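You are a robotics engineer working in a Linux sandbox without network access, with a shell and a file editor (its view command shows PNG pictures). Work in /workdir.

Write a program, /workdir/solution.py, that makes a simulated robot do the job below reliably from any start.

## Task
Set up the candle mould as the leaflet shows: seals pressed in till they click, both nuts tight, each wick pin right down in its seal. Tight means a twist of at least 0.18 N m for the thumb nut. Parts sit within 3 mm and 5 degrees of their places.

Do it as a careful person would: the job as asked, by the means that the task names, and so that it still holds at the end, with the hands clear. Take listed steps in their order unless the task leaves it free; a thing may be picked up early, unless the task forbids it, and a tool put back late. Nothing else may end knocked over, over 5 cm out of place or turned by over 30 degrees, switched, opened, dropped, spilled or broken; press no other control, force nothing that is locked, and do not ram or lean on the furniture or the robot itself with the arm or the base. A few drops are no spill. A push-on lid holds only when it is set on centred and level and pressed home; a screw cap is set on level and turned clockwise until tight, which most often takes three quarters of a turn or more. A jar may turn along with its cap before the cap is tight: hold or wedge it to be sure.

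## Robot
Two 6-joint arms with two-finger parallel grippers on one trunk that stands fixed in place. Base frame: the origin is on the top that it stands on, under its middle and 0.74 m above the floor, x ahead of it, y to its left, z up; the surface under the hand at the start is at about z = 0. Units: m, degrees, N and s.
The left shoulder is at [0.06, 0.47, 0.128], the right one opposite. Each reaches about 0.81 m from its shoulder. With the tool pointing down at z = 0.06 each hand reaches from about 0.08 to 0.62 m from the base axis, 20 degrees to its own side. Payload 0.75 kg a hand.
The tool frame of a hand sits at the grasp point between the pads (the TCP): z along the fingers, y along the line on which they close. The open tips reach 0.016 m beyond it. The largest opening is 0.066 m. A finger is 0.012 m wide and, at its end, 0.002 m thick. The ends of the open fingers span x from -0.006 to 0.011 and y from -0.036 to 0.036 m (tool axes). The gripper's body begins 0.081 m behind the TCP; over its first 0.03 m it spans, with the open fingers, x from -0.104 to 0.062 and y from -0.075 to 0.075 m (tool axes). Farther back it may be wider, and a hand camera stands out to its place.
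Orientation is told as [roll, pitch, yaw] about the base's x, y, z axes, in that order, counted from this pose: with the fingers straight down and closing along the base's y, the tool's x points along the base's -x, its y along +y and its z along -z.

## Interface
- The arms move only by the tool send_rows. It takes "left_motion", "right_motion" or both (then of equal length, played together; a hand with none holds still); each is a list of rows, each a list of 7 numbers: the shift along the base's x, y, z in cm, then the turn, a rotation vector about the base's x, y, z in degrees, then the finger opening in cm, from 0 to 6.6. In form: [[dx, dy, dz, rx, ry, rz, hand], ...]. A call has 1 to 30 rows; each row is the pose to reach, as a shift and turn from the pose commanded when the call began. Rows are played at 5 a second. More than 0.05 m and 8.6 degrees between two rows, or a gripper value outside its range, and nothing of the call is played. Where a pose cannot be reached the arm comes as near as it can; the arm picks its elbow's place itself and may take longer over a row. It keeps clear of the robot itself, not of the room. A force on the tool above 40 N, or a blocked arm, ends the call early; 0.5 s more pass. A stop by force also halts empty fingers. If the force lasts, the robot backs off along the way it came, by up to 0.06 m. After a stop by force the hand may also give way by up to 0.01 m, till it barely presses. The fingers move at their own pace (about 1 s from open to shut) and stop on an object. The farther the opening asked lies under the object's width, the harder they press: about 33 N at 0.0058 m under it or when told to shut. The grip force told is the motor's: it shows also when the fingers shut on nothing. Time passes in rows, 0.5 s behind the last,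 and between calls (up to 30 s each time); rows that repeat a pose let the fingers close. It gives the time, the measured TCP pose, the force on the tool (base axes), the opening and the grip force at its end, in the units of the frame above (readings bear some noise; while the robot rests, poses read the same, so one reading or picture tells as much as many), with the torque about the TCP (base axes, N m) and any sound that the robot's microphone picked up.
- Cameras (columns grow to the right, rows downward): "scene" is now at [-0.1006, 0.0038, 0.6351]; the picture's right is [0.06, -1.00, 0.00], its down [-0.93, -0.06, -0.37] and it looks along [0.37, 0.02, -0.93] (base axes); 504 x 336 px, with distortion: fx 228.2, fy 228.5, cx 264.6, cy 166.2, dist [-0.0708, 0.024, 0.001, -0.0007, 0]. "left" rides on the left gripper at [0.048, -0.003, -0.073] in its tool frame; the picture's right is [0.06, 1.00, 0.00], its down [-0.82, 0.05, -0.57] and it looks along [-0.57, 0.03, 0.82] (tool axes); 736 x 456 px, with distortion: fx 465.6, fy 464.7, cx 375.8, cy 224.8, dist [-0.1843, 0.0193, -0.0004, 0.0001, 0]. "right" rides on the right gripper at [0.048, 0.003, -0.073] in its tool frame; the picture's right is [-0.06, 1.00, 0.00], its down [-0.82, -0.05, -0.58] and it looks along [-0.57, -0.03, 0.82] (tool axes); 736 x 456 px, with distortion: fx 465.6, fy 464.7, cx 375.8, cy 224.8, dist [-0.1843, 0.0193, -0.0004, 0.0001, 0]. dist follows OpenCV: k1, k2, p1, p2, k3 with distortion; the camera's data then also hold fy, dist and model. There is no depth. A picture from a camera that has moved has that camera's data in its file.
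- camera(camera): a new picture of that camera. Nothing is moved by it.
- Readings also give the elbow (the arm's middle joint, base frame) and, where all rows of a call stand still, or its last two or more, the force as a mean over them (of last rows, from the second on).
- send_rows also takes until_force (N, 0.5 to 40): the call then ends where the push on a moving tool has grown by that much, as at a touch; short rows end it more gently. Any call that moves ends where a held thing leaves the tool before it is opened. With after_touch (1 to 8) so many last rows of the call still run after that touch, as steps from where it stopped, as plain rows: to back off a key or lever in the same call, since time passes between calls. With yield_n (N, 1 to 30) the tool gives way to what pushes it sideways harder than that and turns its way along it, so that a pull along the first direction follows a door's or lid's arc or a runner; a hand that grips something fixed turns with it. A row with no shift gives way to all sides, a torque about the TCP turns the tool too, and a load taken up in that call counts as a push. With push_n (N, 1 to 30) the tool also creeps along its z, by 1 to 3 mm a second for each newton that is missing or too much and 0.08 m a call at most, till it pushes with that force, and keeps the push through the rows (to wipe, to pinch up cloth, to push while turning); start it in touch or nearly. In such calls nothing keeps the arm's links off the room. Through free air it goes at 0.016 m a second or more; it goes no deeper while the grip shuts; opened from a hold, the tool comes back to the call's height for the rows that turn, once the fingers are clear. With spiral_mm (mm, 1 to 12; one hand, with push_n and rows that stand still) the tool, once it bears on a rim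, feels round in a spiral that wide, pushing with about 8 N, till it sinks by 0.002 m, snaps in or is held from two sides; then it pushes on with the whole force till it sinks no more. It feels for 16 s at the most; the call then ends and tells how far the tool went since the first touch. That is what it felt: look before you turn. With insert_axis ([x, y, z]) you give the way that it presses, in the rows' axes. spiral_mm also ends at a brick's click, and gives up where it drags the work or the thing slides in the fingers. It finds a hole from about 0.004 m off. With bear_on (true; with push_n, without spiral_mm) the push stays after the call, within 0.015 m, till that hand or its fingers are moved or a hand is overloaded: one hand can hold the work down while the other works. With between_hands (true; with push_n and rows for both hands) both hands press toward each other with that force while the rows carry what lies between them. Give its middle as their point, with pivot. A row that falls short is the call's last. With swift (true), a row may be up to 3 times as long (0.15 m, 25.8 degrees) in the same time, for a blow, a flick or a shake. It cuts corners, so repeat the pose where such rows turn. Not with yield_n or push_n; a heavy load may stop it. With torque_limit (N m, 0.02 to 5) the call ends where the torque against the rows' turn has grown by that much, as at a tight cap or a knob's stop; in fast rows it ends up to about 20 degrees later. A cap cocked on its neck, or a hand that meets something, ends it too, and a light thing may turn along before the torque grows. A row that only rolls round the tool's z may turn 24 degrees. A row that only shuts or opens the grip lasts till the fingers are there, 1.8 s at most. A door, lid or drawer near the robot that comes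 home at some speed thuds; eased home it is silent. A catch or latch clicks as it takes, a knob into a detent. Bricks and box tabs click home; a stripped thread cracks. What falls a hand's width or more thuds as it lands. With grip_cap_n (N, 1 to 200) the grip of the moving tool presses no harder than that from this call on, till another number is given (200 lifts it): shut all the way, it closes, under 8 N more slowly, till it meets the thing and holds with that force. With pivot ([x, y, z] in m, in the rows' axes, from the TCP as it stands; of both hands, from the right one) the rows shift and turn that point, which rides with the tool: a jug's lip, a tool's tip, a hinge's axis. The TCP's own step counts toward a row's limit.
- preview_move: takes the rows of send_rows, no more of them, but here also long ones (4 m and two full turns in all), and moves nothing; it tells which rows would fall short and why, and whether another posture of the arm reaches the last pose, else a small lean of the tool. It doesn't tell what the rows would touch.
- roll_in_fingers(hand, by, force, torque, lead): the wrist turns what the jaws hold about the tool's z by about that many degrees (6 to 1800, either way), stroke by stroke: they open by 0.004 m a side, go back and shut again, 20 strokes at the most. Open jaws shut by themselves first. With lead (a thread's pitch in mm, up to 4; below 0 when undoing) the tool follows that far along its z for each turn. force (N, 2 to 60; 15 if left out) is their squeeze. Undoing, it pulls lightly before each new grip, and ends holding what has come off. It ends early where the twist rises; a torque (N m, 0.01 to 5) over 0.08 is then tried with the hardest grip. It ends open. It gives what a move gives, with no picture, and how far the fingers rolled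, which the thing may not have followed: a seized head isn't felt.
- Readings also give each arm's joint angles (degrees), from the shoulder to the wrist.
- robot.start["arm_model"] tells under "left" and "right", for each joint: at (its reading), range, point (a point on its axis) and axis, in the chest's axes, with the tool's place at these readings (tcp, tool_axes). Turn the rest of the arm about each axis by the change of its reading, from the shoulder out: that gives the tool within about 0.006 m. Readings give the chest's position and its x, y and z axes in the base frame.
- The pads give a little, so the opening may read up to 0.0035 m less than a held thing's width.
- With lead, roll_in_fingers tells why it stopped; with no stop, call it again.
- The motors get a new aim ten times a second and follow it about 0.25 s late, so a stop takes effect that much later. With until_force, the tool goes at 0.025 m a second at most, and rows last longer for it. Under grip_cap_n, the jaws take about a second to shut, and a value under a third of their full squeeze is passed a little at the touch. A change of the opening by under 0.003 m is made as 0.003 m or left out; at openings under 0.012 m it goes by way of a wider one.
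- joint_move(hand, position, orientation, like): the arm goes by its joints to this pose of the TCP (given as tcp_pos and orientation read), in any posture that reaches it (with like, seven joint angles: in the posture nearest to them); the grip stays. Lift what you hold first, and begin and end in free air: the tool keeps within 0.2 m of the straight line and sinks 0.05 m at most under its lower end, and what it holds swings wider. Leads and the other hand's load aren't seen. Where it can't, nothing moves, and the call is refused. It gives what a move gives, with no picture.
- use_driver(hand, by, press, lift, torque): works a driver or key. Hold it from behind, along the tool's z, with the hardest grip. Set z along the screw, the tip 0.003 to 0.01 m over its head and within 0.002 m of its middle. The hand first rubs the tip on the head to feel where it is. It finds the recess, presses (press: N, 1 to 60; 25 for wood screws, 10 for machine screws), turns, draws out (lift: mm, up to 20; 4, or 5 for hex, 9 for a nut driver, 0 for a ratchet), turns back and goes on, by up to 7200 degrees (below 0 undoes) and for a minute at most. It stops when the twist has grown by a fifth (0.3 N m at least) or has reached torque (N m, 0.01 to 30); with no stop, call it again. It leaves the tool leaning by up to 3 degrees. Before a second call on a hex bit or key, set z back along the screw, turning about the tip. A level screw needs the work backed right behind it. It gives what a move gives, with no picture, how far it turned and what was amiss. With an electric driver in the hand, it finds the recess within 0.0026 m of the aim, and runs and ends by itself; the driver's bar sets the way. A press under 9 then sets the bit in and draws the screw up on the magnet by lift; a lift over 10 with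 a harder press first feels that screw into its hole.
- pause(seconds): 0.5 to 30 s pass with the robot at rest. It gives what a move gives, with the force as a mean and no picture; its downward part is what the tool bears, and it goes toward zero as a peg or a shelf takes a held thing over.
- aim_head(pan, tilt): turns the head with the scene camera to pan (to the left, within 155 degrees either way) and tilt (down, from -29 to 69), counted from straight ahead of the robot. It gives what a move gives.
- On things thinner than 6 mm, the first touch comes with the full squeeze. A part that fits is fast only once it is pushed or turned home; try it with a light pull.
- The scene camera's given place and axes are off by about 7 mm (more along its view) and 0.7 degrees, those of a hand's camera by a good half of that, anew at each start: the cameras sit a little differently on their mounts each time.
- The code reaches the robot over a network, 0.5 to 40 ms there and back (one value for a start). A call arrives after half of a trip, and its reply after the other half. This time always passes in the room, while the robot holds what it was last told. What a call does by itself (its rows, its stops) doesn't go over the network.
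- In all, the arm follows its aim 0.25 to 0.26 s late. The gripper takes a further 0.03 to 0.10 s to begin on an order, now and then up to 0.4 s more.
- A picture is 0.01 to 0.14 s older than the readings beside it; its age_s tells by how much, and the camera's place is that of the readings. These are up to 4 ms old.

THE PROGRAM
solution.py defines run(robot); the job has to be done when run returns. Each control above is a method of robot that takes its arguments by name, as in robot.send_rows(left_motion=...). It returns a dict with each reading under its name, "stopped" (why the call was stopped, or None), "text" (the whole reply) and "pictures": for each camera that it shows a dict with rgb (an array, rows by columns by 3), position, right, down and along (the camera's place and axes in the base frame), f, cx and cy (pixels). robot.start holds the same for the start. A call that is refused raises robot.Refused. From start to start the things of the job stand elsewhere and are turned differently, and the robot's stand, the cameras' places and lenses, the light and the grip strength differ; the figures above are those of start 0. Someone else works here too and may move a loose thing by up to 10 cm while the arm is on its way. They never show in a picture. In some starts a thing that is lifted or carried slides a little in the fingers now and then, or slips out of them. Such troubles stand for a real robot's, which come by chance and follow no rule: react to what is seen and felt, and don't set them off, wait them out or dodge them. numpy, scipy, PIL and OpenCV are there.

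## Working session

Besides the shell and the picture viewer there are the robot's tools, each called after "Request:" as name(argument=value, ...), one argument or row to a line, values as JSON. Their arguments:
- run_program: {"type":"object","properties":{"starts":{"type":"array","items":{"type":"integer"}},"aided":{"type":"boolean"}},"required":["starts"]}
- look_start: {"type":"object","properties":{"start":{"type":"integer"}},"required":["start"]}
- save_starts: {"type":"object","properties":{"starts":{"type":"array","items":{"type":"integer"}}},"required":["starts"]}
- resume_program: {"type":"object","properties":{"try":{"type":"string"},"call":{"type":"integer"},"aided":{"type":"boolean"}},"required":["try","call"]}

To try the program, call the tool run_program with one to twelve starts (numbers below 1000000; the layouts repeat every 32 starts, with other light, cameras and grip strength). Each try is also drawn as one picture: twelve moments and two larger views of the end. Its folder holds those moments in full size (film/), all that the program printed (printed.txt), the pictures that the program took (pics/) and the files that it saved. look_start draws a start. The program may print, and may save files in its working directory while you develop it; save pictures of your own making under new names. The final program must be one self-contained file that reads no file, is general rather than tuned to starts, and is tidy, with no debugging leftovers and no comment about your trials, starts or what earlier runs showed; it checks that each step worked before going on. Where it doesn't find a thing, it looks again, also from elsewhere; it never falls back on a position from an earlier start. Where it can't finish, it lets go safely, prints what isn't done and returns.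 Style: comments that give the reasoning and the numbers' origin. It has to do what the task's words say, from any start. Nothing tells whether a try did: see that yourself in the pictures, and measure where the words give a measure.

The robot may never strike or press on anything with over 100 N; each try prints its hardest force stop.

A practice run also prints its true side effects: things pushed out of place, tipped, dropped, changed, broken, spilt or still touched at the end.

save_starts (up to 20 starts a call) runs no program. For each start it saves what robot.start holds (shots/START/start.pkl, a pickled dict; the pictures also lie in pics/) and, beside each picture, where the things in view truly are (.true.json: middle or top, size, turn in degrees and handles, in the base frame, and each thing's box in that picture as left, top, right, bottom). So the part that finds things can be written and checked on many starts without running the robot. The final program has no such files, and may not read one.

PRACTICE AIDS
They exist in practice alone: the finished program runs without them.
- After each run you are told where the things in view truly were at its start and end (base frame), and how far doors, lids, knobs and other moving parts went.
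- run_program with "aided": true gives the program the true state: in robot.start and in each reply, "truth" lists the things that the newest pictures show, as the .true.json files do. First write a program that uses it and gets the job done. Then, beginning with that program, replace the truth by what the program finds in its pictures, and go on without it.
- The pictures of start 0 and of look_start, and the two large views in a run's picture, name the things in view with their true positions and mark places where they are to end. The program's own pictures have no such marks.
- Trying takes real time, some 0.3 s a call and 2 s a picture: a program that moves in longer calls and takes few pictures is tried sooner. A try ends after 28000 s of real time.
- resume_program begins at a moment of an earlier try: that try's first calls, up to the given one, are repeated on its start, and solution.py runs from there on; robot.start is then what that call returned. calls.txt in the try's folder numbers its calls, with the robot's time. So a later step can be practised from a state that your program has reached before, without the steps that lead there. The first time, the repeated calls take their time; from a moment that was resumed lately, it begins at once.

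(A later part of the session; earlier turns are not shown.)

```bash
cd /workdir; cat src/m1_math.py src/m2_shapes.py
```

```text
import collections
import copy
import heapq
import itertools

import cv2
import numpy as np
from scipy.linalg import block_diag
from scipy.spatial import ConvexHull
from scipy.spatial.transform import Rotation

MM = 1e-3
DEG = np.pi / 180
UP = np.array([0, 0, 1.0])
NOTE = lambda *a: None  # DEV


class Trouble(Exception):
    """A step did not work; the caller may try it again."""


class Moved(Trouble):
    """A thing has been moved, and found again."""


class Askew(Trouble):
    """A part sits so badly in the fingers that it has to be set down and taken anew."""


class Lost(Trouble):
    """A thing is nowhere to be seen."""


# ---------------------------------------------------------------------------
# Poses: 4 x 4 matrices, metres and radians
# ---------------------------------------------------------------------------

def pose(R=np.eye(3), p=(0, 0, 0)):
    M = np.eye(4)
    M[:3, :3], M[:3, 3] = R, p
    return M


def inverse(M):
    return pose(M[:3, :3].T, -M[:3, :3].T @ M[:3, 3])


def turn(w):
    return cv2.Rodrigues(np.asarray(w, float))[0]


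def turn_of(R):
    return Rotation.from_matrix(R).as_rotvec()


def twist(x):
    return pose(turn(x[3:6]), x[:3])


def untwist(M):
    return np.r_[M[:3, 3], turn_of(M[:3, :3])]


def about_x(a):
    c, s = np.cos(a), np.sin(a)
    return np.array([[1, 0, 0], [0, c, -s], [0, s, c]])


def about_y(a):
    c, s = np.cos(a), np.sin(a)
    return np.array([[c, 0, s], [0, 1, 0], [-s, 0, c]])


def about_z(a):
    c, s = np.cos(a), np.sin(a)
    return np.array([[c, -s, 0], [s, c, 0], [0, 0, 1]])


def apply(M, P):
    return np.asarray(P) @ M[:3, :3].T + M[:3, 3]


def shifted(M, d):
    return pose(M[:3, :3], M[:3, 3] + d)


def raised(M, h):
    return shifted(M, (0, 0, h))


def nudged(M, x):
    """M shifted by x[:3] and turned by x[3:] about its own origin, both in the outer axes."""
    return pose(turn(x[3:6]) @ M[:3, :3], M[:3, 3] + x[:3])


def gap(M, goal):
    """The nudge that takes M to goal."""
    return np.r_[goal[:3, 3] - M[:3, 3], turn_of(goal[:3, :3] @ M[:3, :3].T)]


def upright(x, y, yaw=0.0, z=0.0):
    return pose(about_z(yaw), (x, y, z))


def yaw_of(M):
    return np.arctan2(M[1, 0], M[0, 0])


def tilt_of(M):
    return np.arccos(np.clip(M[2, 2], -1, 1))


def lying(M):
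    return bool(abs(M[2, 2]) < 0.5)


def norm(v):
    return float(np.linalg.norm(v))


def wrap(a):
    return (a + np.pi) % (2 * np.pi) - np.pi


# ---------------------------------------------------------------------------
# Arm geometry, read off robot.start["arm_model"]
# ---------------------------------------------------------------------------

FINGERS_DOWN = np.diag([-1.0, 1.0, -1.0])
SHOULDER = {"left": np.array([0.06, 0.47, 0.128]), "right": np.array([0.06, -0.47, 0.128])}
UPPER_ARM = np.array([0.05955, 0, 0.3])
FOREARM, HAND = 0.3, 0.1997
# The joints turn about z, y, y, z, y, z. These are the left arm's ranges as planned with; the
# right arm's mirror them. preview_move refuses the waist beyond 77 degrees inward and 64
# outward. The elbow is kept from straightening and the wrist bent one way, off their
# singular poses.
JOINT_RANGE = np.array([(-75.5, 62), (-62, 66), (33, 157), (-125, 125), (16, 120), (-167, 167)]) * DEG


def skeleton(shoulder, q):
    """Points on the six joint axes, the axes, and the tool pose, given the shoulder's pose."""
    R, p, points, axes = shoulder[:3, :3], shoulder[:3, 3], [], []
    for j, link in enumerate([None, None, UPPER_ARM, None, (0, 0, FOREARM), None]):
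        if link is not None:
            p = p + R @ link
        roll = j in (0, 3, 5)
        points.append(p)
        axes.append(R[:, 2 if roll else 1])
        R = R @ (about_z if roll else about_y)(q[j])
    return np.array(points), np.array(axes), pose(R, p + HAND * R[:, 2])


def forward(shoulder, q):
    return skeleton(shoulder, q)[2]


def jacobian(shoulder, q, at=None):
    points, axes, tool = skeleton(shoulder, q)
    at = tool[:3, 3] if at is None else at
    return np.hstack([np.cross(axes, at - points), axes]).T


def joints_for(shoulder, M):
    """The elbow-up, wrist-bent joint angles for a tool pose; None beyond the arm's length."""
    M = inverse(shoulder) @ M
    d = M[:3, 3] - HAND * M[:3, 2]
    upper, crook = norm(UPPER_ARM), np.arctan2(UPPER_ARM[0], UPPER_ARM[2])
    c = (d @ d - upper ** 2 - FOREARM ** 2) / (2 * upper * FOREARM)
    if abs(c) > 1:
        return None
    bend = np.arccos(c)
    waist = np.arctan2(d[1], d[0])
    lift = (np.arctan2(np.hypot(d[0], d[1]), d[2]) - crook
            - np.arctan2(FOREARM * np.sin(bend), upper + FOREARM * c))
    elbow = bend + crook
    W = (about_z(waist) @ about_y(lift + elbow)).T @ M[:3, :3]
    return np.array([waist, lift, elbow, np.arctan2(W[1, 2], W[0, 2]),
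                     np.arccos(np.clip(W[2, 2], -1, 1)), np.arctan2(W[2, 1], -W[2, 0])])


def leeway(hand, q):
    """How far each joint is from the nearer end of its range."""
    q = q if hand == "left" else q * (-1, 1, 1, -1, 1, -1)
    return np.minimum(q - JOINT_RANGE[:, 0], JOINT_RANGE[:, 1] - q)


def leaning(azimuth, lean):
    """Tool axes with the fingers closing level. The camera looks toward azimuth; a positive
    lean swings the fingers that way (camera below), a negative one back (camera on top)."""
    return about_z(azimuth) @ about_y(-lean) @ FINGERS_DOWN
# ---------------------------------------------------------------------------
# The kit. Sizes were measured in close-up pictures. A part's frame has its origin
# in the middle of its underside, z up, and x from the small mould to the large one.
# ---------------------------------------------------------------------------

SIZES = ("small", "medium", "large")
SOCKET_X = np.array([-56.1, -7.1, 50]) * MM
TUBE_R = np.array([16, 20, 24]) * MM
POST_X, POST_R, POST_TOP = 98 * MM, 4 * MM, 152 * MM
BASE_TOP = 20 * MM
FLANGE = 15 * MM
# Height of each part's underside in the finished mould.
SEAT_Z = {"seal": 15 * MM, "tube": 31 * MM, "pan": 101 * MM, "bridge": 123 * MM,
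          "nut": 139 * MM, "pin": 26 * MM}


class Cylinder:
    def __init__(self, r, z0, z1, x=0.0):
        self.r, self.z0, self.z1, self.x = r, z0, z1, x

    def ring(self, r, z, n):
        a = np.arange(n) * 2 * np.pi / n
        return np.c_[self.x + r * np.cos(a), r * np.sin(a), np.full(n, z)]

    def corners(self):
        return np.vstack([self.ring(self.r, z, 12) for z in (self.z0, self.z1)])

    def loop(self):
        """Points round the side, seen from above, and their outward normals."""
        P = self.ring(self.r, 0, int(self.r / (0.5 * MM)) + 8)
        return P, (P - (self.x, 0, 0)) / self.r

    def balls(self, step):
        """Rows of x, y, z, radius that cover the surface; a rod is a string of beads."""
        if self.r < 5 * MM:
            z = np.arange(self.z1 - self.r / 2, self.z0, -4 * MM)
            return np.c_[np.full(len(z), self.x), 0 * z, z, np.full(len(z), self.r)]
        rings = [(self.r, z) for z in np.arange(self.z1, self.z0, -step)]
        rings += [(r, self.z1) for r in np.arange(self.r - step, 0, -step)]
        P = np.vstack([self.ring(r, z, int(2 * np.pi * r / step) + 3) for r, z in rings])
        return np.c_[P, np.zeros(len(P))]

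    def contains(self, P, grow):
        return ((np.hypot(P[:, 0] - self.x, P[:, 1]) < self.r + grow)
                & (P[:, 2] > self.z0 - grow) & (P[:, 2] < self.z1 + grow))

    def hides(self, P, eye, grow):
        """Which sight lines from the points P to the eye pass through the solid. It is grown all
        round but at the top, so that what stands on it isn't hidden."""
        d, o = eye - P + 1e-12, P[:, :2] - (self.x, 0)
        a, b = (d[:, :2] ** 2).sum(1), (o * d[:, :2]).sum(1)
        disc = b * b - a * ((o * o).sum(1) - (self.r + grow) ** 2)
        root = np.sqrt(np.maximum(disc, 0))
        ta, tb = (self.z0 - grow - P[:, 2]) / d[:, 2], (self.z1 - grow / 5 - P[:, 2]) / d[:, 2]
        enter = np.maximum(np.maximum((-b - root) / a, np.minimum(ta, tb)), 0)
        leave = np.minimum(np.minimum((-b + root) / a, np.maximum(ta, tb)), 1)
        return (disc > 0) & (leave > enter)


class Box:
    def __init__(self, x, y, z, corner=1.5):
        """Ranges in millimetres, and how far the upright edges are rounded."""
        self.lo, self.hi = np.array([x, y, z], float).T * MM
        self.z0, self.z1, self.corner = self.lo[2], self.hi[2], corner * MM

    def loop(self):
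        P, out = [], []
        for along, across in ((0, 1), (1, 0)):
            a, b = self.lo[along] + self.corner, self.hi[along] - self.corner
            t = np.linspace(a, b, min(int((b - a) / (3 * MM)) + 3, 36))
            for level, sign in ((self.lo[across], -1), (self.hi[across], 1)):
                P.append(np.outer(t, np.eye(3)[along]) + level * np.eye(3)[across])
                out.append(np.tile(sign * np.eye(3)[across], (len(t), 1)))
        return np.vstack(P), np.vstack(out)

    def corners(self):
        return np.array(list(itertools.product(*zip(self.lo, self.hi))))

    def balls(self, step):
        axes = [np.linspace(a, b, int((b - a) / step) + 2) for a, b in zip(self.lo, self.hi)]
        P = np.array(list(itertools.product(*axes)))
        P = P[((P[:, :2] == self.lo[:2]).any(1) | (P == self.hi).any(1))]
        return np.c_[P, np.zeros(len(P))]

    def contains(self, P, grow):
        return ((P > self.lo - grow) & (P < self.hi + grow)).all(1)

    def hides(self, P, eye, grow):
        d = eye - P + 1e-12
        ta, tb = (self.lo - grow - P) / d, (self.hi + (grow, grow, -grow / 5) - P) / d
        return np.minimum(np.maximum(ta, tb).min(1), 1) > np.maximum(np.minimum(ta, tb).max(1), 0)


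def solids_of(kind, r):
    if kind == "seal":
        return [Cylinder(r + 1 * MM, 0, FLANGE), Cylinder(r - 2.3 * MM, FLANGE, 27 * MM)]
    if kind == "tube":
        return [Cylinder(r, 0, 75 * MM)]
    if kind == "base":
        return [Box((-115, 115), (-40, 40), (0, BASE_TOP / MM), 8)] + [
            Cylinder(POST_R, BASE_TOP, POST_TOP, s * POST_X) for s in (-1, 1)]
    return {"pan": [Box((-111, 111), (-29, 29), (0, 22))],
            "bridge": [Box((-110.8, 110.8), (-9, 9), (0, 16))],
            "nut": [Cylinder(14 * MM, 0, 16 * MM)],
            "pin": [Cylinder(1.5 * MM, 0, 113 * MM), Cylinder(7 * MM, 113 * MM, 133 * MM)],
            "block": [Box((-68, 68), (-15, 15), (0, 38))],
            # The leaflet with its prop; its frame leans with it, in the middle of its lower edge.
            "leaflet": [Box((-212, 212), (0, 165), (0, 308))]}[kind]


def hidden(P, eye, parts, grow=1.5 * MM):
    """Which of the points P the parts hide from the eye."""
    gone = np.zeros(len(P), bool)
    for part in parts:
        back = inverse(part.pose)
        for solid in part.solids:
            gone[~gone] = solid.hides(apply(back, P[~gone]), apply(back, eye), grow)
    return gone


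def planes_of(points):
    return np.unique(np.round(ConvexHull(points).equations, 6), axis=0)


class Part:
    def __init__(self, kind, size=None, at=None):
        self.kind, self.size, self.pose = kind, size, at
        self.r = TUBE_R[size] if kind in ("seal", "tube") else None
        self.name = f"{SIZES[size]} {kind}" if self.r else kind
        self.round = kind in ("seal", "tube", "nut", "pin")
        self.solids = solids_of(kind, self.r)
        self.balls = np.vstack([s.balls((18 if kind == "leaflet" else 7) * MM) for s in self.solids])
        self.corners = np.vstack([s.corners() for s in self.solids])
        self.height = self.corners[:, 2].max()
        # The point by which it is found: a pin's head, or else the middle.
        self.mark = UP * (123 * MM if kind == "pin" else self.height / 2)
        self.placed = self.held = False
        # How much of its width a seal keeps in the grip, and how far a nut has been screwed on.
        self.squash, self.turned = 1.0, 0.0

    def middle(self):
        return apply(self.pose, (0, 0, self.height / 2))

    def resting(self, tilt):
        """Its pose on the table when tipped by `tilt` degrees, with its mark over the origin."""
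        R = about_y(tilt * DEG)
        return pose(R, (-R[0] @ self.mark, 0, -(self.corners @ R[2]).min()))


# ---------------------------------------------------------------------------
# Clearance
# ---------------------------------------------------------------------------

# The gripper as convex pieces in the tool frame, drawn round it in pictures that the other
# hand took. A finger is given for the +y side, with y counted from its pad.
def finger_piece(*levels):
    return MM * np.array([(x, y, z) for xs, ys, z in levels for x in xs for y in ys], float)


FINGER_TIP = finger_piece(((-4, 9), (0, 3), 16), ((-6, 10), (6,), 9), ((-15, 16), (0, 13), -8))
FINGER = finger_piece(((-15, 16), (0, 13), -8), ((-29, 29), (3,), -41), ((-20, 20), (26,), -37),
                      ((-29, 29), (4, 26), -68))
GRIPPER_BODY = [Box((-28, 22), (-75, 75), (-96, -68)).corners(),       # rail
                Box((-40, 22), (-25, 25), (-190, -96)).corners(),      # motors
                Box((22, 62), (-11, 11), (-92, -70)).corners(),        # hand camera
                Box((-104, -40), (-23, 23), (-137, -90)).corners()]    # bracket opposite
OPEN = 66 * MM
AMPLE = 40 * MM
# On its way the arm strays from the planned path by up to a centimetre.
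MARGIN = 18 * MM


class Body:
    """What rides on the wrist: the gripper at some opening and perhaps a held part."""
    cache = {}

    def __init__(self, opening, held=None, grasp=None):
        key = round(opening / MM)
        if key not in self.cache:
            pieces = [(piece + (0, key * MM / 2, 0)) * (1, side, 1)
                      for piece in (FINGER_TIP, FINGER) for side in (1, -1)] + GRIPPER_BODY
            self.cache[key] = pieces, [planes_of(p) for p in pieces]
        pieces, planes = self.cache[key]
        if held is not None:
            load = [apply(inverse(grasp), s.corners()) for s in held.solids]
            pieces, planes = pieces + load, planes + [planes_of(p) for p in load]
        self.corners, self.planes = np.vstack(pieces), np.vstack(planes).astype(np.float32)
        self.starts = np.cumsum([0] + [len(p) for p in planes[:-1]])
        self.lo, self.hi = self.corners.min(0) - AMPLE, self.corners.max(0) + AMPLE


class Room:
    """The table and everything on it, as a cloud of small balls."""

    def __init__(self, parts, extra=(), floor=0.0):
        """Everything below `floor` counts as solid."""
        self.floor = floor
        clouds = [np.c_[apply(p.pose, p.balls[:, :3]), p.balls[:, 3]] for p in parts]
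        # The robot's own camera pole and arm bases. The controller refuses poses near them,
        # so they are drawn generously.
        z = np.arange(0, 0.7, 0.015)
        clouds.append(np.c_[-0.02 - 0.1 * z, 0 * z, z, np.where(z < 0.03, 0.06, 0.045)])
        for shoulder in SHOULDER.values():
            foot = Cylinder(0.11, 0, 0.025).balls(0.015)
            clouds += [foot + (*shoulder[:2], 0, 0.005), [(*shoulder[:2], 0.06, 0.075)]]
        balls = np.vstack(clouds + list(extra))
        self.centres, self.radii = balls[:, :3].T.astype(np.float32), balls[:, 3].astype(np.float32)
        self.tall = balls[balls[:, 2] + balls[:, 3] > 0.07][::2]

    def clearance(self, arm, q, body):
        """Smallest gap between the arm and the room, counted up to AMPLE."""
        points, _, tool = skeleton(arm.shoulder, q)
        least = min(AMPLE, apply(tool, body.corners)[:, 2].min() - self.floor)
        back = inverse(tool).astype(np.float32)
        local = back[:3, :3] @ self.centres + back[:3, 3:]
        near = ((local + self.radii > body.lo[:, None]) & (local - self.radii < body.hi[:, None])).all(0)
        if near.any():
            d = body.planes[:, :3] @ local[:, near] + body.planes[:, 3:]
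            d = np.min([piece.max(0) for piece in np.split(d, body.starts[1:])], axis=0)
            least = min(least, (d - self.radii[near]).min())
        # The forearm, as a capsule of 4 cm from elbow to wrist.
        elbow, along = points[2], points[4] - points[2]
        rel = self.tall[:, :3] - elbow
        rel -= np.clip(rel @ along / (along @ along), 0, 1)[:, None] * along
        return float(min(least, (np.sqrt((rel * rel).sum(1)) - self.tall[:, 3]).min() - 0.04))

    def passable(self, arm, a, b, body, margin):
        """Whether the straight way in joint space keeps the margin. Each step is no longer
        than the gap just found allows."""
        sweep = np.abs(b - a) @ (0.7, 0.7, 0.55, 0.3, 0.3, 0.14) + 1e-9
        s = 0.0
        while s < 1:
            free = self.clearance(arm, a + s * (b - a), body)
            if free < margin:
                return False
            s += max(free - margin / 2, 3 * MM) / sweep
        return True

    def way_up(self, arm, q, body):
        """Joint angles a centimetre apart, from q straight up to where the arm is clear."""
        path, gaps, tool = [q], [self.clearance(arm, q, body)], arm.tool(q)
        while gaps[-1] < MARGIN and len(path) < 16:
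            q = arm.reach(raised(tool, 0.01 * len(path)))
            if q is None or np.abs(q - path[-1]).max() > 0.3:
                break
            path.append(q)
            gaps.append(self.clearance(arm, q, body))
        return path[:np.argmax(np.array(gaps) - 0.2 * MM * np.arange(len(gaps))) + 1]

    def has_space(self, shape, at):
        """Whether a shape, given by its corners, would be 3 cm from everything else, seen from above."""
        local = apply(inverse(at), self.centres.T)
        outside = np.maximum(shape.min(0) - local, local - shape.max(0))[:, :2]
        return (outside.max(1) - self.radii).min() > 0.03

    def route(self, arm, start, goal, body, margin):
        """Joint waypoints from start to goal: the shortest way over a small road map of poses
        above and behind both ends. Ends that are themselves tight are left and entered with
        a margin to match."""
        nodes = [start, goal]
        for q in (start, goal):
            M = arm.tool(q)
            inward = arm.shoulder[:3, 3] - M[:3, 3]
            inward = np.r_[inward[:2], 0] / norm(inward[:2])
            for up, back in itertools.product((0.03, 0.07, 0.13, 0.2), (0, 0.05, 0.12)):
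                for way in (inward, np.array([-1.0, 0, 0]))[:2 if back else 1]:
                    nodes.append(arm.reach(shifted(M, way * back + (0, 0, up))))
            # Leaning the whole arm back lifts the hand even where going straight up is out of range.
            nodes += [q - (0, back * DEG, 0, 0, 0, 0) for back in (5, 12, 22) if q[1] > (back - 55) * DEG]
            for roll in (q[5], (start[5] + goal[5]) / 2):
                nodes.append(np.r_[q[0], np.array([-20, 90, 0, 100]) * DEG, roll])
        nodes = [q for q in nodes if q is not None]
        free = [self.clearance(arm, q, body) for q in nodes]
        places = [arm.tool(q)[:3, 3] for q in nodes]
        queue, reached = [(0.0, 0.0, [0])], set()
        length = lambda i, j: norm(places[i] - places[j]) + 0.05 * np.abs(nodes[i] - nodes[j]).max()
        while queue:
            _, cost, path = heapq.heappop(queue)
            j = path[-1]
            if j in reached:
                continue
            if len(path) > 1:
                i = path[-2]
                need = min(margin, min(free[i], free[j]) - 2 * MM)
                if need < margin - 2 * MM and length(i, j) > 0.15:
                    continue
                if not self.passable(arm, nodes[i], nodes[j], body, need):
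                    continue
            if j == 1:
                return [nodes[k] for k in path]
            reached.add(j)
            for k in range(1, len(nodes)):
                if k not in reached and (k == 1 or free[k] > margin):
                    step = cost + length(j, k) + 0.02
                    heapq.heappush(queue, (step + length(k, 1), step, path + [k]))
        return None
```

```bash
cd /workdir; cat src/m3_arm.py src/m4_plan.py
```

```text
# ---------------------------------------------------------------------------
# Moving an arm
# ---------------------------------------------------------------------------

# Joint stiffness in N m per radian, from the torque read against the lag while pressing.
STIFFNESS = np.array([80, 240, 240, 60, 80, 25])
ROLL = np.eye(6)[5]
# The controller passes over changes of aim under about 2 mm and half a degree, so a fine step
# is made in rows of (share of the step, roll in degrees): the roll makes it take note of each.
FINE_STEP = ((0.25, 1.5), (0.5, -1.5), (0.75, 1.5), (1, -1.5), (1, 0), (1, 0))


def dead_band(shoulder, q):
    """How far a joint's aim has to lie from the joint before it moves down (row 0) or up
    (row 1). The band's middle and width grow with the weight on the joint; the factors
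    (degrees, degrees per N m) were fitted to slow steps all over the workspace."""
    points, axes, tool = skeleton(shoulder, q)
    masses = [(1, 0.79, (points[1] + 2 * points[2]) / 3),
              (2, 0.73, points[2] + 0.62 * (points[4] - points[2])),
              (4, 0.72, apply(tool, (-0.007, 0, -0.104)))]
    load = sum((np.arange(6) <= last) * (axes * np.cross(centre - points, (0, 0, -9.81 * mass))).sum(1)
               for last, mass, centre in masses)
    middle = -load * (0, 0.145, 0.135, 0.65, 0.25, 0)
    half = (0.14, 0.19, 0.08, 0.1, 0.16, 0.1) + np.abs(load) * (0, 0.087, 0.09, 0, 0, 0)
    return np.array([middle - half, middle + half]) * DEG


class Arm:
    """All poses and joint angles here are true ones: readings plus the offsets found by
    calibration. Only `aim`, the pose last commanded, is in the controller's terms."""

    def __init__(self, link, hand):
        self.link, self.hand = link, hand
        self.nominal = self.shoulder = pose(p=SHOULDER[hand])
        self.offset = np.zeros(6)
        self.opening = OPEN
        self.aim = None
        self.mount = self.mount_by_fingers = self.mount_information = None
        # The part in the fingers, the grip it was taken with, and the tool's pose in its frame.
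        self.load = self.grip = self.grasp = None

    def body(self):
        if self.load:
            return Body(self.grip.width, self.load, self.grasp)
        return Body(max(self.opening, self.read("opening")))

    def read(self, name):
        return self.link.latest[f"{self.hand}_{name}"]

    def q_read(self):
        R = Rotation.from_euler("xyz", self.read("orientation"), degrees=True).as_matrix()
        return joints_for(self.nominal, pose(R @ FINGERS_DOWN, self.read("tcp_pos")))

    def q(self):
        return self.q_read() + self.offset

    def tool(self, q=None):
        return forward(self.shoulder, self.q() if q is None else q)

    def reach(self, M):
        """Joint angles for a tool pose, or None if they are out of range."""
        q = joints_for(self.shoulder, M)
        return q if q is not None and leeway(self.hand, q - self.offset).min() > 0 else None

    def band(self, q):
        return dead_band(self.shoulder, q)

    def take_charge(self, q=None):
        """Rows count from the commanded pose, which no reading tells. A joint move sets it."""
        q = self.q() if q is None else q
        aim = q - self.offset + self.band(q).mean(0)
        M = forward(self.nominal, aim)
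        angles = Rotation.from_matrix(M[:3, :3] @ FINGERS_DOWN).as_euler("xyz", degrees=True)
        self.link.call("joint_move", hand=self.hand, position=M[:3, 3].tolist(),
                       orientation=angles.tolist())
        self.aim = aim

    def rows(self, start, aims):
        shifts = [gap(forward(self.nominal, start), forward(self.nominal, a)) for a in aims]
        return {f"{self.hand}_motion": [[*(s[:3] * 100).tolist(), *(s[3:] / DEG).tolist(), self.opening * 100]
                                        for s in shifts]}

    def allows(self, q):
        """Asks the controller whether it would let the arm come down to q."""
        start, goal = self.q_read(), q - self.offset
        above = np.r_[goal[0], np.array([-10, 90, 0, 100]) * DEG, goal[5]]
        aims = [*np.linspace(start, above, 6)[1:], *np.linspace(above, goal, 5)[1:]]
        reply = self.link.call("preview_move", **self.rows(start if self.aim is None else self.aim, aims))
        short_rows = reply.get(f"{self.hand} hand would fall short", "").split("(")[0]
        return str(len(aims)) not in short_rows

    def play(self, aims, **options):
        """Sends joint aims as rows. Returns False if the robot did not get through them."""
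        if self.aim is None:
            # The last call was cut short, which leaves the command about where the arm is.
            start = self.q_read()
        else:
            start = self.aim
        # send_rows refuses steps over 5 cm or 8.6 degrees (24 for a pure roll); those are split.
        steps = []
        for a, b in zip([start] + aims, aims):
            d = gap(forward(self.nominal, a), forward(self.nominal, b))
            widest = 23 * DEG if np.allclose(a[:5], b[:5]) else 8 * DEG
            n = int(max(norm(d[:3]) / 0.047, norm(d[3:]) / widest)) + 1
            steps += [a + (b - a) * k / n for k in range(1, n + 1)]
        # Twenty rows turn less than half a circle, so their rotation vectors do not wrap.
        for k in range(0, len(steps), 20):
            reply = self.link.call("send_rows", **self.rows(start, steps[k:k + 20]), **options)
            if reply["stopped"] or any("out of reach" in key for key in reply):
                self.aim = None
                return False
            start = steps[k:k + 20][-1]
        if self.aim is not None:
            self.aim = start
        return True

    def lag(self):
        return self.band(self.q()).mean(0) if self.aim is None else self.aim - self.q_read()

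    def aims_for(self, path, push=None):
        """Each joint's aim leads it along the path by the edge of its dead band. push holds a
        joint torque for each row, which is made by aiming beyond."""
        here = self.q()
        lag = np.clip(self.lag(), *self.band(here))
        heading, aims = np.zeros(6), []
        for k, q in enumerate(path):
            moving = np.abs(q - here) > 0.03 * DEG
            heading = np.where(moving, np.sign(q - here), heading)
            here = np.where(moving, q, here)
            spring = 0 if push is None else push[k] / STIFFNESS
            side = np.where(np.abs(spring) > 0.05 * DEG, np.sign(spring), heading)
            low, high = self.band(q)
            aims.append(q - self.offset + spring + np.where(side > 0, high, np.where(side < 0, low, lag)))
        return aims

    def follow(self, path, push=None, hold=1):
        """Goes through the joint angles in path, one a row."""
        aims = self.aims_for(path, push)
        return self.play(aims + aims[-1:] * hold)

    def move(self, path):
        """follow in free air."""
        if not self.follow(path):
            raise Trouble(f"the {self.hand} arm was stopped")
        if self.aim is None:
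            self.take_charge(path[-1])

    def spaced(self, corners, pace=1.0):
        """Rows along a polyline in joint space, easing in and out at each corner. At full pace
        a row is 4 cm or 7 degrees, just within the limits of send_rows."""
        path = []
        for a, b in zip(corners, corners[1:]):
            s = np.linspace(0, 1, 25)
            poses = [self.tool(a + t * (b - a)) for t in s]
            steps = [gap(m, n) for m, n in zip(poses, poses[1:])]
            cost = np.cumsum([0] + [max(norm(d[:3]) / 0.04, norm(d[3:]) / (7 * DEG), 1e-9) for d in steps]) / pace
            n = int(np.ceil(cost[-1])) + 1
            rate = np.minimum(np.minimum(np.arange(n) + 1, n - np.arange(n)) / 2, 1)
            path += [a + t * (b - a) for t in np.interp(np.cumsum(rate) / rate.sum() * cost[-1], cost, s)]
        return path

    def line(self, goal, step, start=None):
        """Joint angles along the straight way to a tool pose, `step` metres apart."""
        start = self.tool() if start is None else start
        d = gap(start, goal)
        n = int(max(norm(d[:3]) / step, norm(d[3:]) / (5 * DEG))) + 1
        path = [joints_for(self.shoulder, nudged(start, d * k / n)) for k in range(1, n + 1)]
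        if any(q is None for q in path):
            raise Trouble(f"out of the {self.hand} arm's reach")
        return path

    def glide(self, goal, step=10 * MM):
        self.move(self.line(goal, step))

    def settle(self, goal, spot, within=0.5 * MM, lever=0.04, tries=3):
        """Brings a spot, given in the tool frame, to where it is at the goal pose. Height matters
        less, and a turn counts as at the end of the lever. Small steps are made without the
        shoulder, which has the most friction."""
        weight = np.array([1, 1, 0.3, lever, lever, lever])
        for k in range(tries + 1):
            q, now = self.q(), self.tool()
            at = apply(now, spot)
            miss = np.r_[apply(goal, spot) - at, gap(now, goal)[3:]] * weight
            if k == tries or max(norm(miss[:2]), abs(miss[2]), norm(miss[3:])) < within:
                self.link.note("settle", self.hand, k, miss / weight)  # DEV
                return
            J = jacobian(self.shoulder, q, at) * weight[:, None]
            for used in (np.arange(6) != 1, np.ones(6)):
                step = np.linalg.solve((J * used).T @ (J * used) + 1e-5 * np.eye(6), (J * used).T @ miss)
                if norm(miss - J @ step) < 0.7 * within:
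                    break
            if self.aim is None:
                self.take_charge()
            # At rest in free air the aim lies within the dead band; a record of it that doesn't is off.
            self.aim = self.q_read() + np.clip(self.lag(), *self.band(q))
            change = self.aims_for([q + step])[0] - self.aim
            if not self.play([self.aim + share * change + roll * DEG * ROLL for share, roll in FINE_STEP]):
                raise Trouble(f"the {self.hand} arm was stopped")

    def press(self, goal, force, step=2 * MM, hold=2):
        """Goes straight to goal and there builds up a force (a vector, N) by aiming beyond it
        as far as the soft joints yield under that force, so that it has no sideways part."""
        path = self.line(goal, step)
        torque = jacobian(self.shoulder, path[-1])[:3].T @ force
        ramp = int(norm(force) / 4) + 1
        push = [0 * torque] * len(path) + [torque * k / ramp for k in range(1, ramp + 1)]
        return self.follow(path + path[-1:] * ramp, push, hold)

    def roll(self, angle, **options):
        """Turns the last joint alone, clockwise as the hand looks if positive, in calls of less
        than half a circle. The other joints are aimed at the middles of their dead bands, or the
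        roll would shake them on. Returns False if the turn was stopped."""
        if self.aim is None:
            self.take_charge()
        start, pieces = np.r_[(self.q_read() + self.band(self.q()).mean(0))[:5], self.aim[5]], int(abs(angle) / (161 * DEG)) + 1
        first = [start + np.clip(angle, -6 * DEG, 6 * DEG) * ROLL] * bool(abs(angle) > 6 * DEG)
        for piece in range(pieces):
            if not self.play(first * (piece == 0) + [start + angle * (piece + 1) / pieces * ROLL] * 2, **options):
                self.take_charge()
                return False
        return True

    def set_fingers(self, opening, **options):
        self.opening = float(np.clip(opening, 0, OPEN))
        aim = self.q_read() if self.aim is None else self.aim
        self.play([aim] * 2, **options)


class Link:
    """The robot, with the newest readings kept at hand."""

    def __init__(self, robot):
        self.robot, self.latest, self.sounds = robot, robot.start, []
        self.note = getattr(robot, "note", lambda *a: None)  # DEV

    def call(self, name, **arguments):
        try:
            reply = getattr(self.robot, name)(**arguments)
        except self.robot.Refused as refusal:
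            raise Trouble(f"{name} was refused: {refusal}") from refusal
        if "left_tcp_pos" in reply:
            self.latest = reply
        if reply.get("heard"):
            self.sounds.append(reply["heard"])
        return reply
# ---------------------------------------------------------------------------
# Choosing a grip
# ---------------------------------------------------------------------------

# Where the pads bear on a thing, in the tool frame: on the fingers' middle line, 8 mm from the tips.
PINCH = np.array([2.5, 0, 8]) * MM


class Grip:
    """A way to hold a part: the tool's pose in the part's frame and the width between the pads."""

    def __init__(self, at, azimuth, lean, width, cost, spare=16 * MM):
        R = leaning(azimuth * DEG, lean * DEG)
        self.pose = pose(R, np.array(at) * MM - R @ PINCH)
        self.lean, self.width, self.cost = lean, width, cost
        self.wide = min(OPEN, width + spare)
        self.loose = min(OPEN, width + 7 * MM)


def pokes_of(part):
    """The shut fingertips, 8 mm beyond the pinch, on the middle of a part's top."""
    return [Grip(part.height / MM * UP - 8 * leaning(0, lean * DEG)[:, 2], 0, lean, 0, (lean / 20) ** 2)
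            for lean in range(-20, 21, 10)]


def grips_of(part, relay=False):
    """Grips by which the part can go into the mould. relay adds those that only serve to shift it."""
    if part.kind == "seal":
        return [Grip((0, 0, 24.5), 0, lean, 2 * part.r - 4.6 * MM, (lean / 50) ** 2)
                for lean in range(-50, 61, 10)]
    if part.kind == "tube":
        return [Grip((0, 0, 60), 0, lean, 2 * part.r, (lean / 50) ** 2) for lean in range(-50, 51, 10)]
    if part.kind == "nut":
        # To be turned, it has to be on the last joint's axis.
        return [Grip((0 if lean else -PINCH[0] / MM, 0, 11.5), 0, lean, 28 * MM, (lean / 50) ** 2)
                for lean in (range(-30, 31, 10) if relay else [0])]
    if part.kind == "pin":
        # A lying one is pinched above its axis, or the fingertips would meet the table.
        leans = [side * lean for lean in range(60, 121, 15) for side in (1, -1)] if relay else (-70, -65, -60, -55)
        return [Grip((-5 * np.sign(lean) * lying(part.pose), 0, 122), 0, lean, 14 * MM,
                     0 if relay else ((lean + 62) / 15) ** 2) for lean in leans]
    width, z = (58 * MM, 13) if part.kind == "pan" else (18 * MM, 11.5)
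    grips = [Grip((x, 0, z), azimuth, lean, width, (lean / 30) ** 2 + (x / 25) ** 2)
             for x in (range(-45, 46, 15) if relay else (-15, 0, 15))
             for azimuth in (0, 180) for lean in range(-40 if relay else -20, 41 if relay else 21, 10)]
    if relay and part.kind == "pan":
        # Across one of the two end compartments, which lets the tool lean the other way.
        grips += [Grip((x, 0, 20), azimuth, lean, 26.5 * MM, 4 + (lean / 30) ** 2, 12 * MM)
                  for x in (-97.7, 97.7) for azimuth in (90, -90) for lean in range(-30, 31, 10)]
    return grips


def turning_grips(part):
    """Grips round the widest place of a fallen seal, tube or nut. Taken with the fingers leaning
    one way and set down with them leaning the other, it makes a quarter turn: from lying to upright
    (leans about 45 degrees) or from upside down to lying (135). At 90 it is only shifted. The pinch
    stays 12.5 mm from an end that is on the table, so that the fingertips clear it."""
    best, grips = {"seal": 8, "tube": 45, "nut": 10.5}[part.kind], []
    for lean in (*range(35, 56, 5), 75, 90, 105, *range(125, 146, 5)):
        z = max(best, 12.5) if lean < 60 else min(best, part.height / MM - 12.5) if lean > 120 else best
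        grips += [Grip((0, 0, z), 0, side * lean, 2 * part.solids[0].r, 0) for side in (1, -1)]
    return grips


def likenesses(part, at):
    """The poses in which the part looks as it does at `at`, with its y, the way the fingers close, level."""
    poses = [at @ pose(about_z(spin * DEG)) for spin in range(0, 360, 360 if not part.round else 180 if lying(at) else 6)]
    if part.kind == "tube" and lying(at):
        poses += [M @ pose(about_y(np.pi), part.height * UP) for M in poses]
    return poses


class Station:
    """The arm at a part's place with a given grip: where it takes the part up or sets it down."""

    def __init__(self, arm, grip, part_pose, rise, cost):
        self.arm, self.grip, self.part_pose, self.rise, self.cost = arm, grip, part_pose, rise, cost
        self.tool, self.allowed = part_pose @ grip.pose, None


def best_station(arm, grip, part, at, room, opening, rise):
    """The best way, if there is one, to bring this grip to a part at the pose `at`, coming
    straight down from `rise` above."""
    comfort = np.array([3, 5, 15, 50, 20, 12]) * DEG
    reachable = []
    for spun in likenesses(part, at):
        low = arm.reach(spun @ grip.pose)
        high = None if low is None else arm.reach(raised(spun @ grip.pose, rise))
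        if high is not None and np.abs(high - low).max() < 1:
            strain = np.maximum(1 - np.minimum(leeway(arm.hand, low), leeway(arm.hand, high)) / comfort, 0)
            reachable.append((2 * strain @ strain + 0.05 * low[5] ** 2, spun, low, high))
    best, body = None, Body(opening)
    for effort, spun, low, high in sorted(reachable, key=lambda way: way[0]):
        if best and best.cost < effort + 0.1:
            break
        tight = room.clearance(arm, low, body)
        # Being close from above is harmless, so the sideways gap is taken a little higher.
        side = room.clearance(arm, low + (high - low) * min(1, 12 * MM / rise), body) if tight > 1.5 * MM else 0
        cost = effort + max(2 - side / (10 * MM), 0) ** 2 * 2 + max(1 - tight / (3 * MM), 0)
        if side > 4 * MM and not (best and best.cost < cost):
            best = Station(arm, grip, spun, rise, cost)
    return best
```

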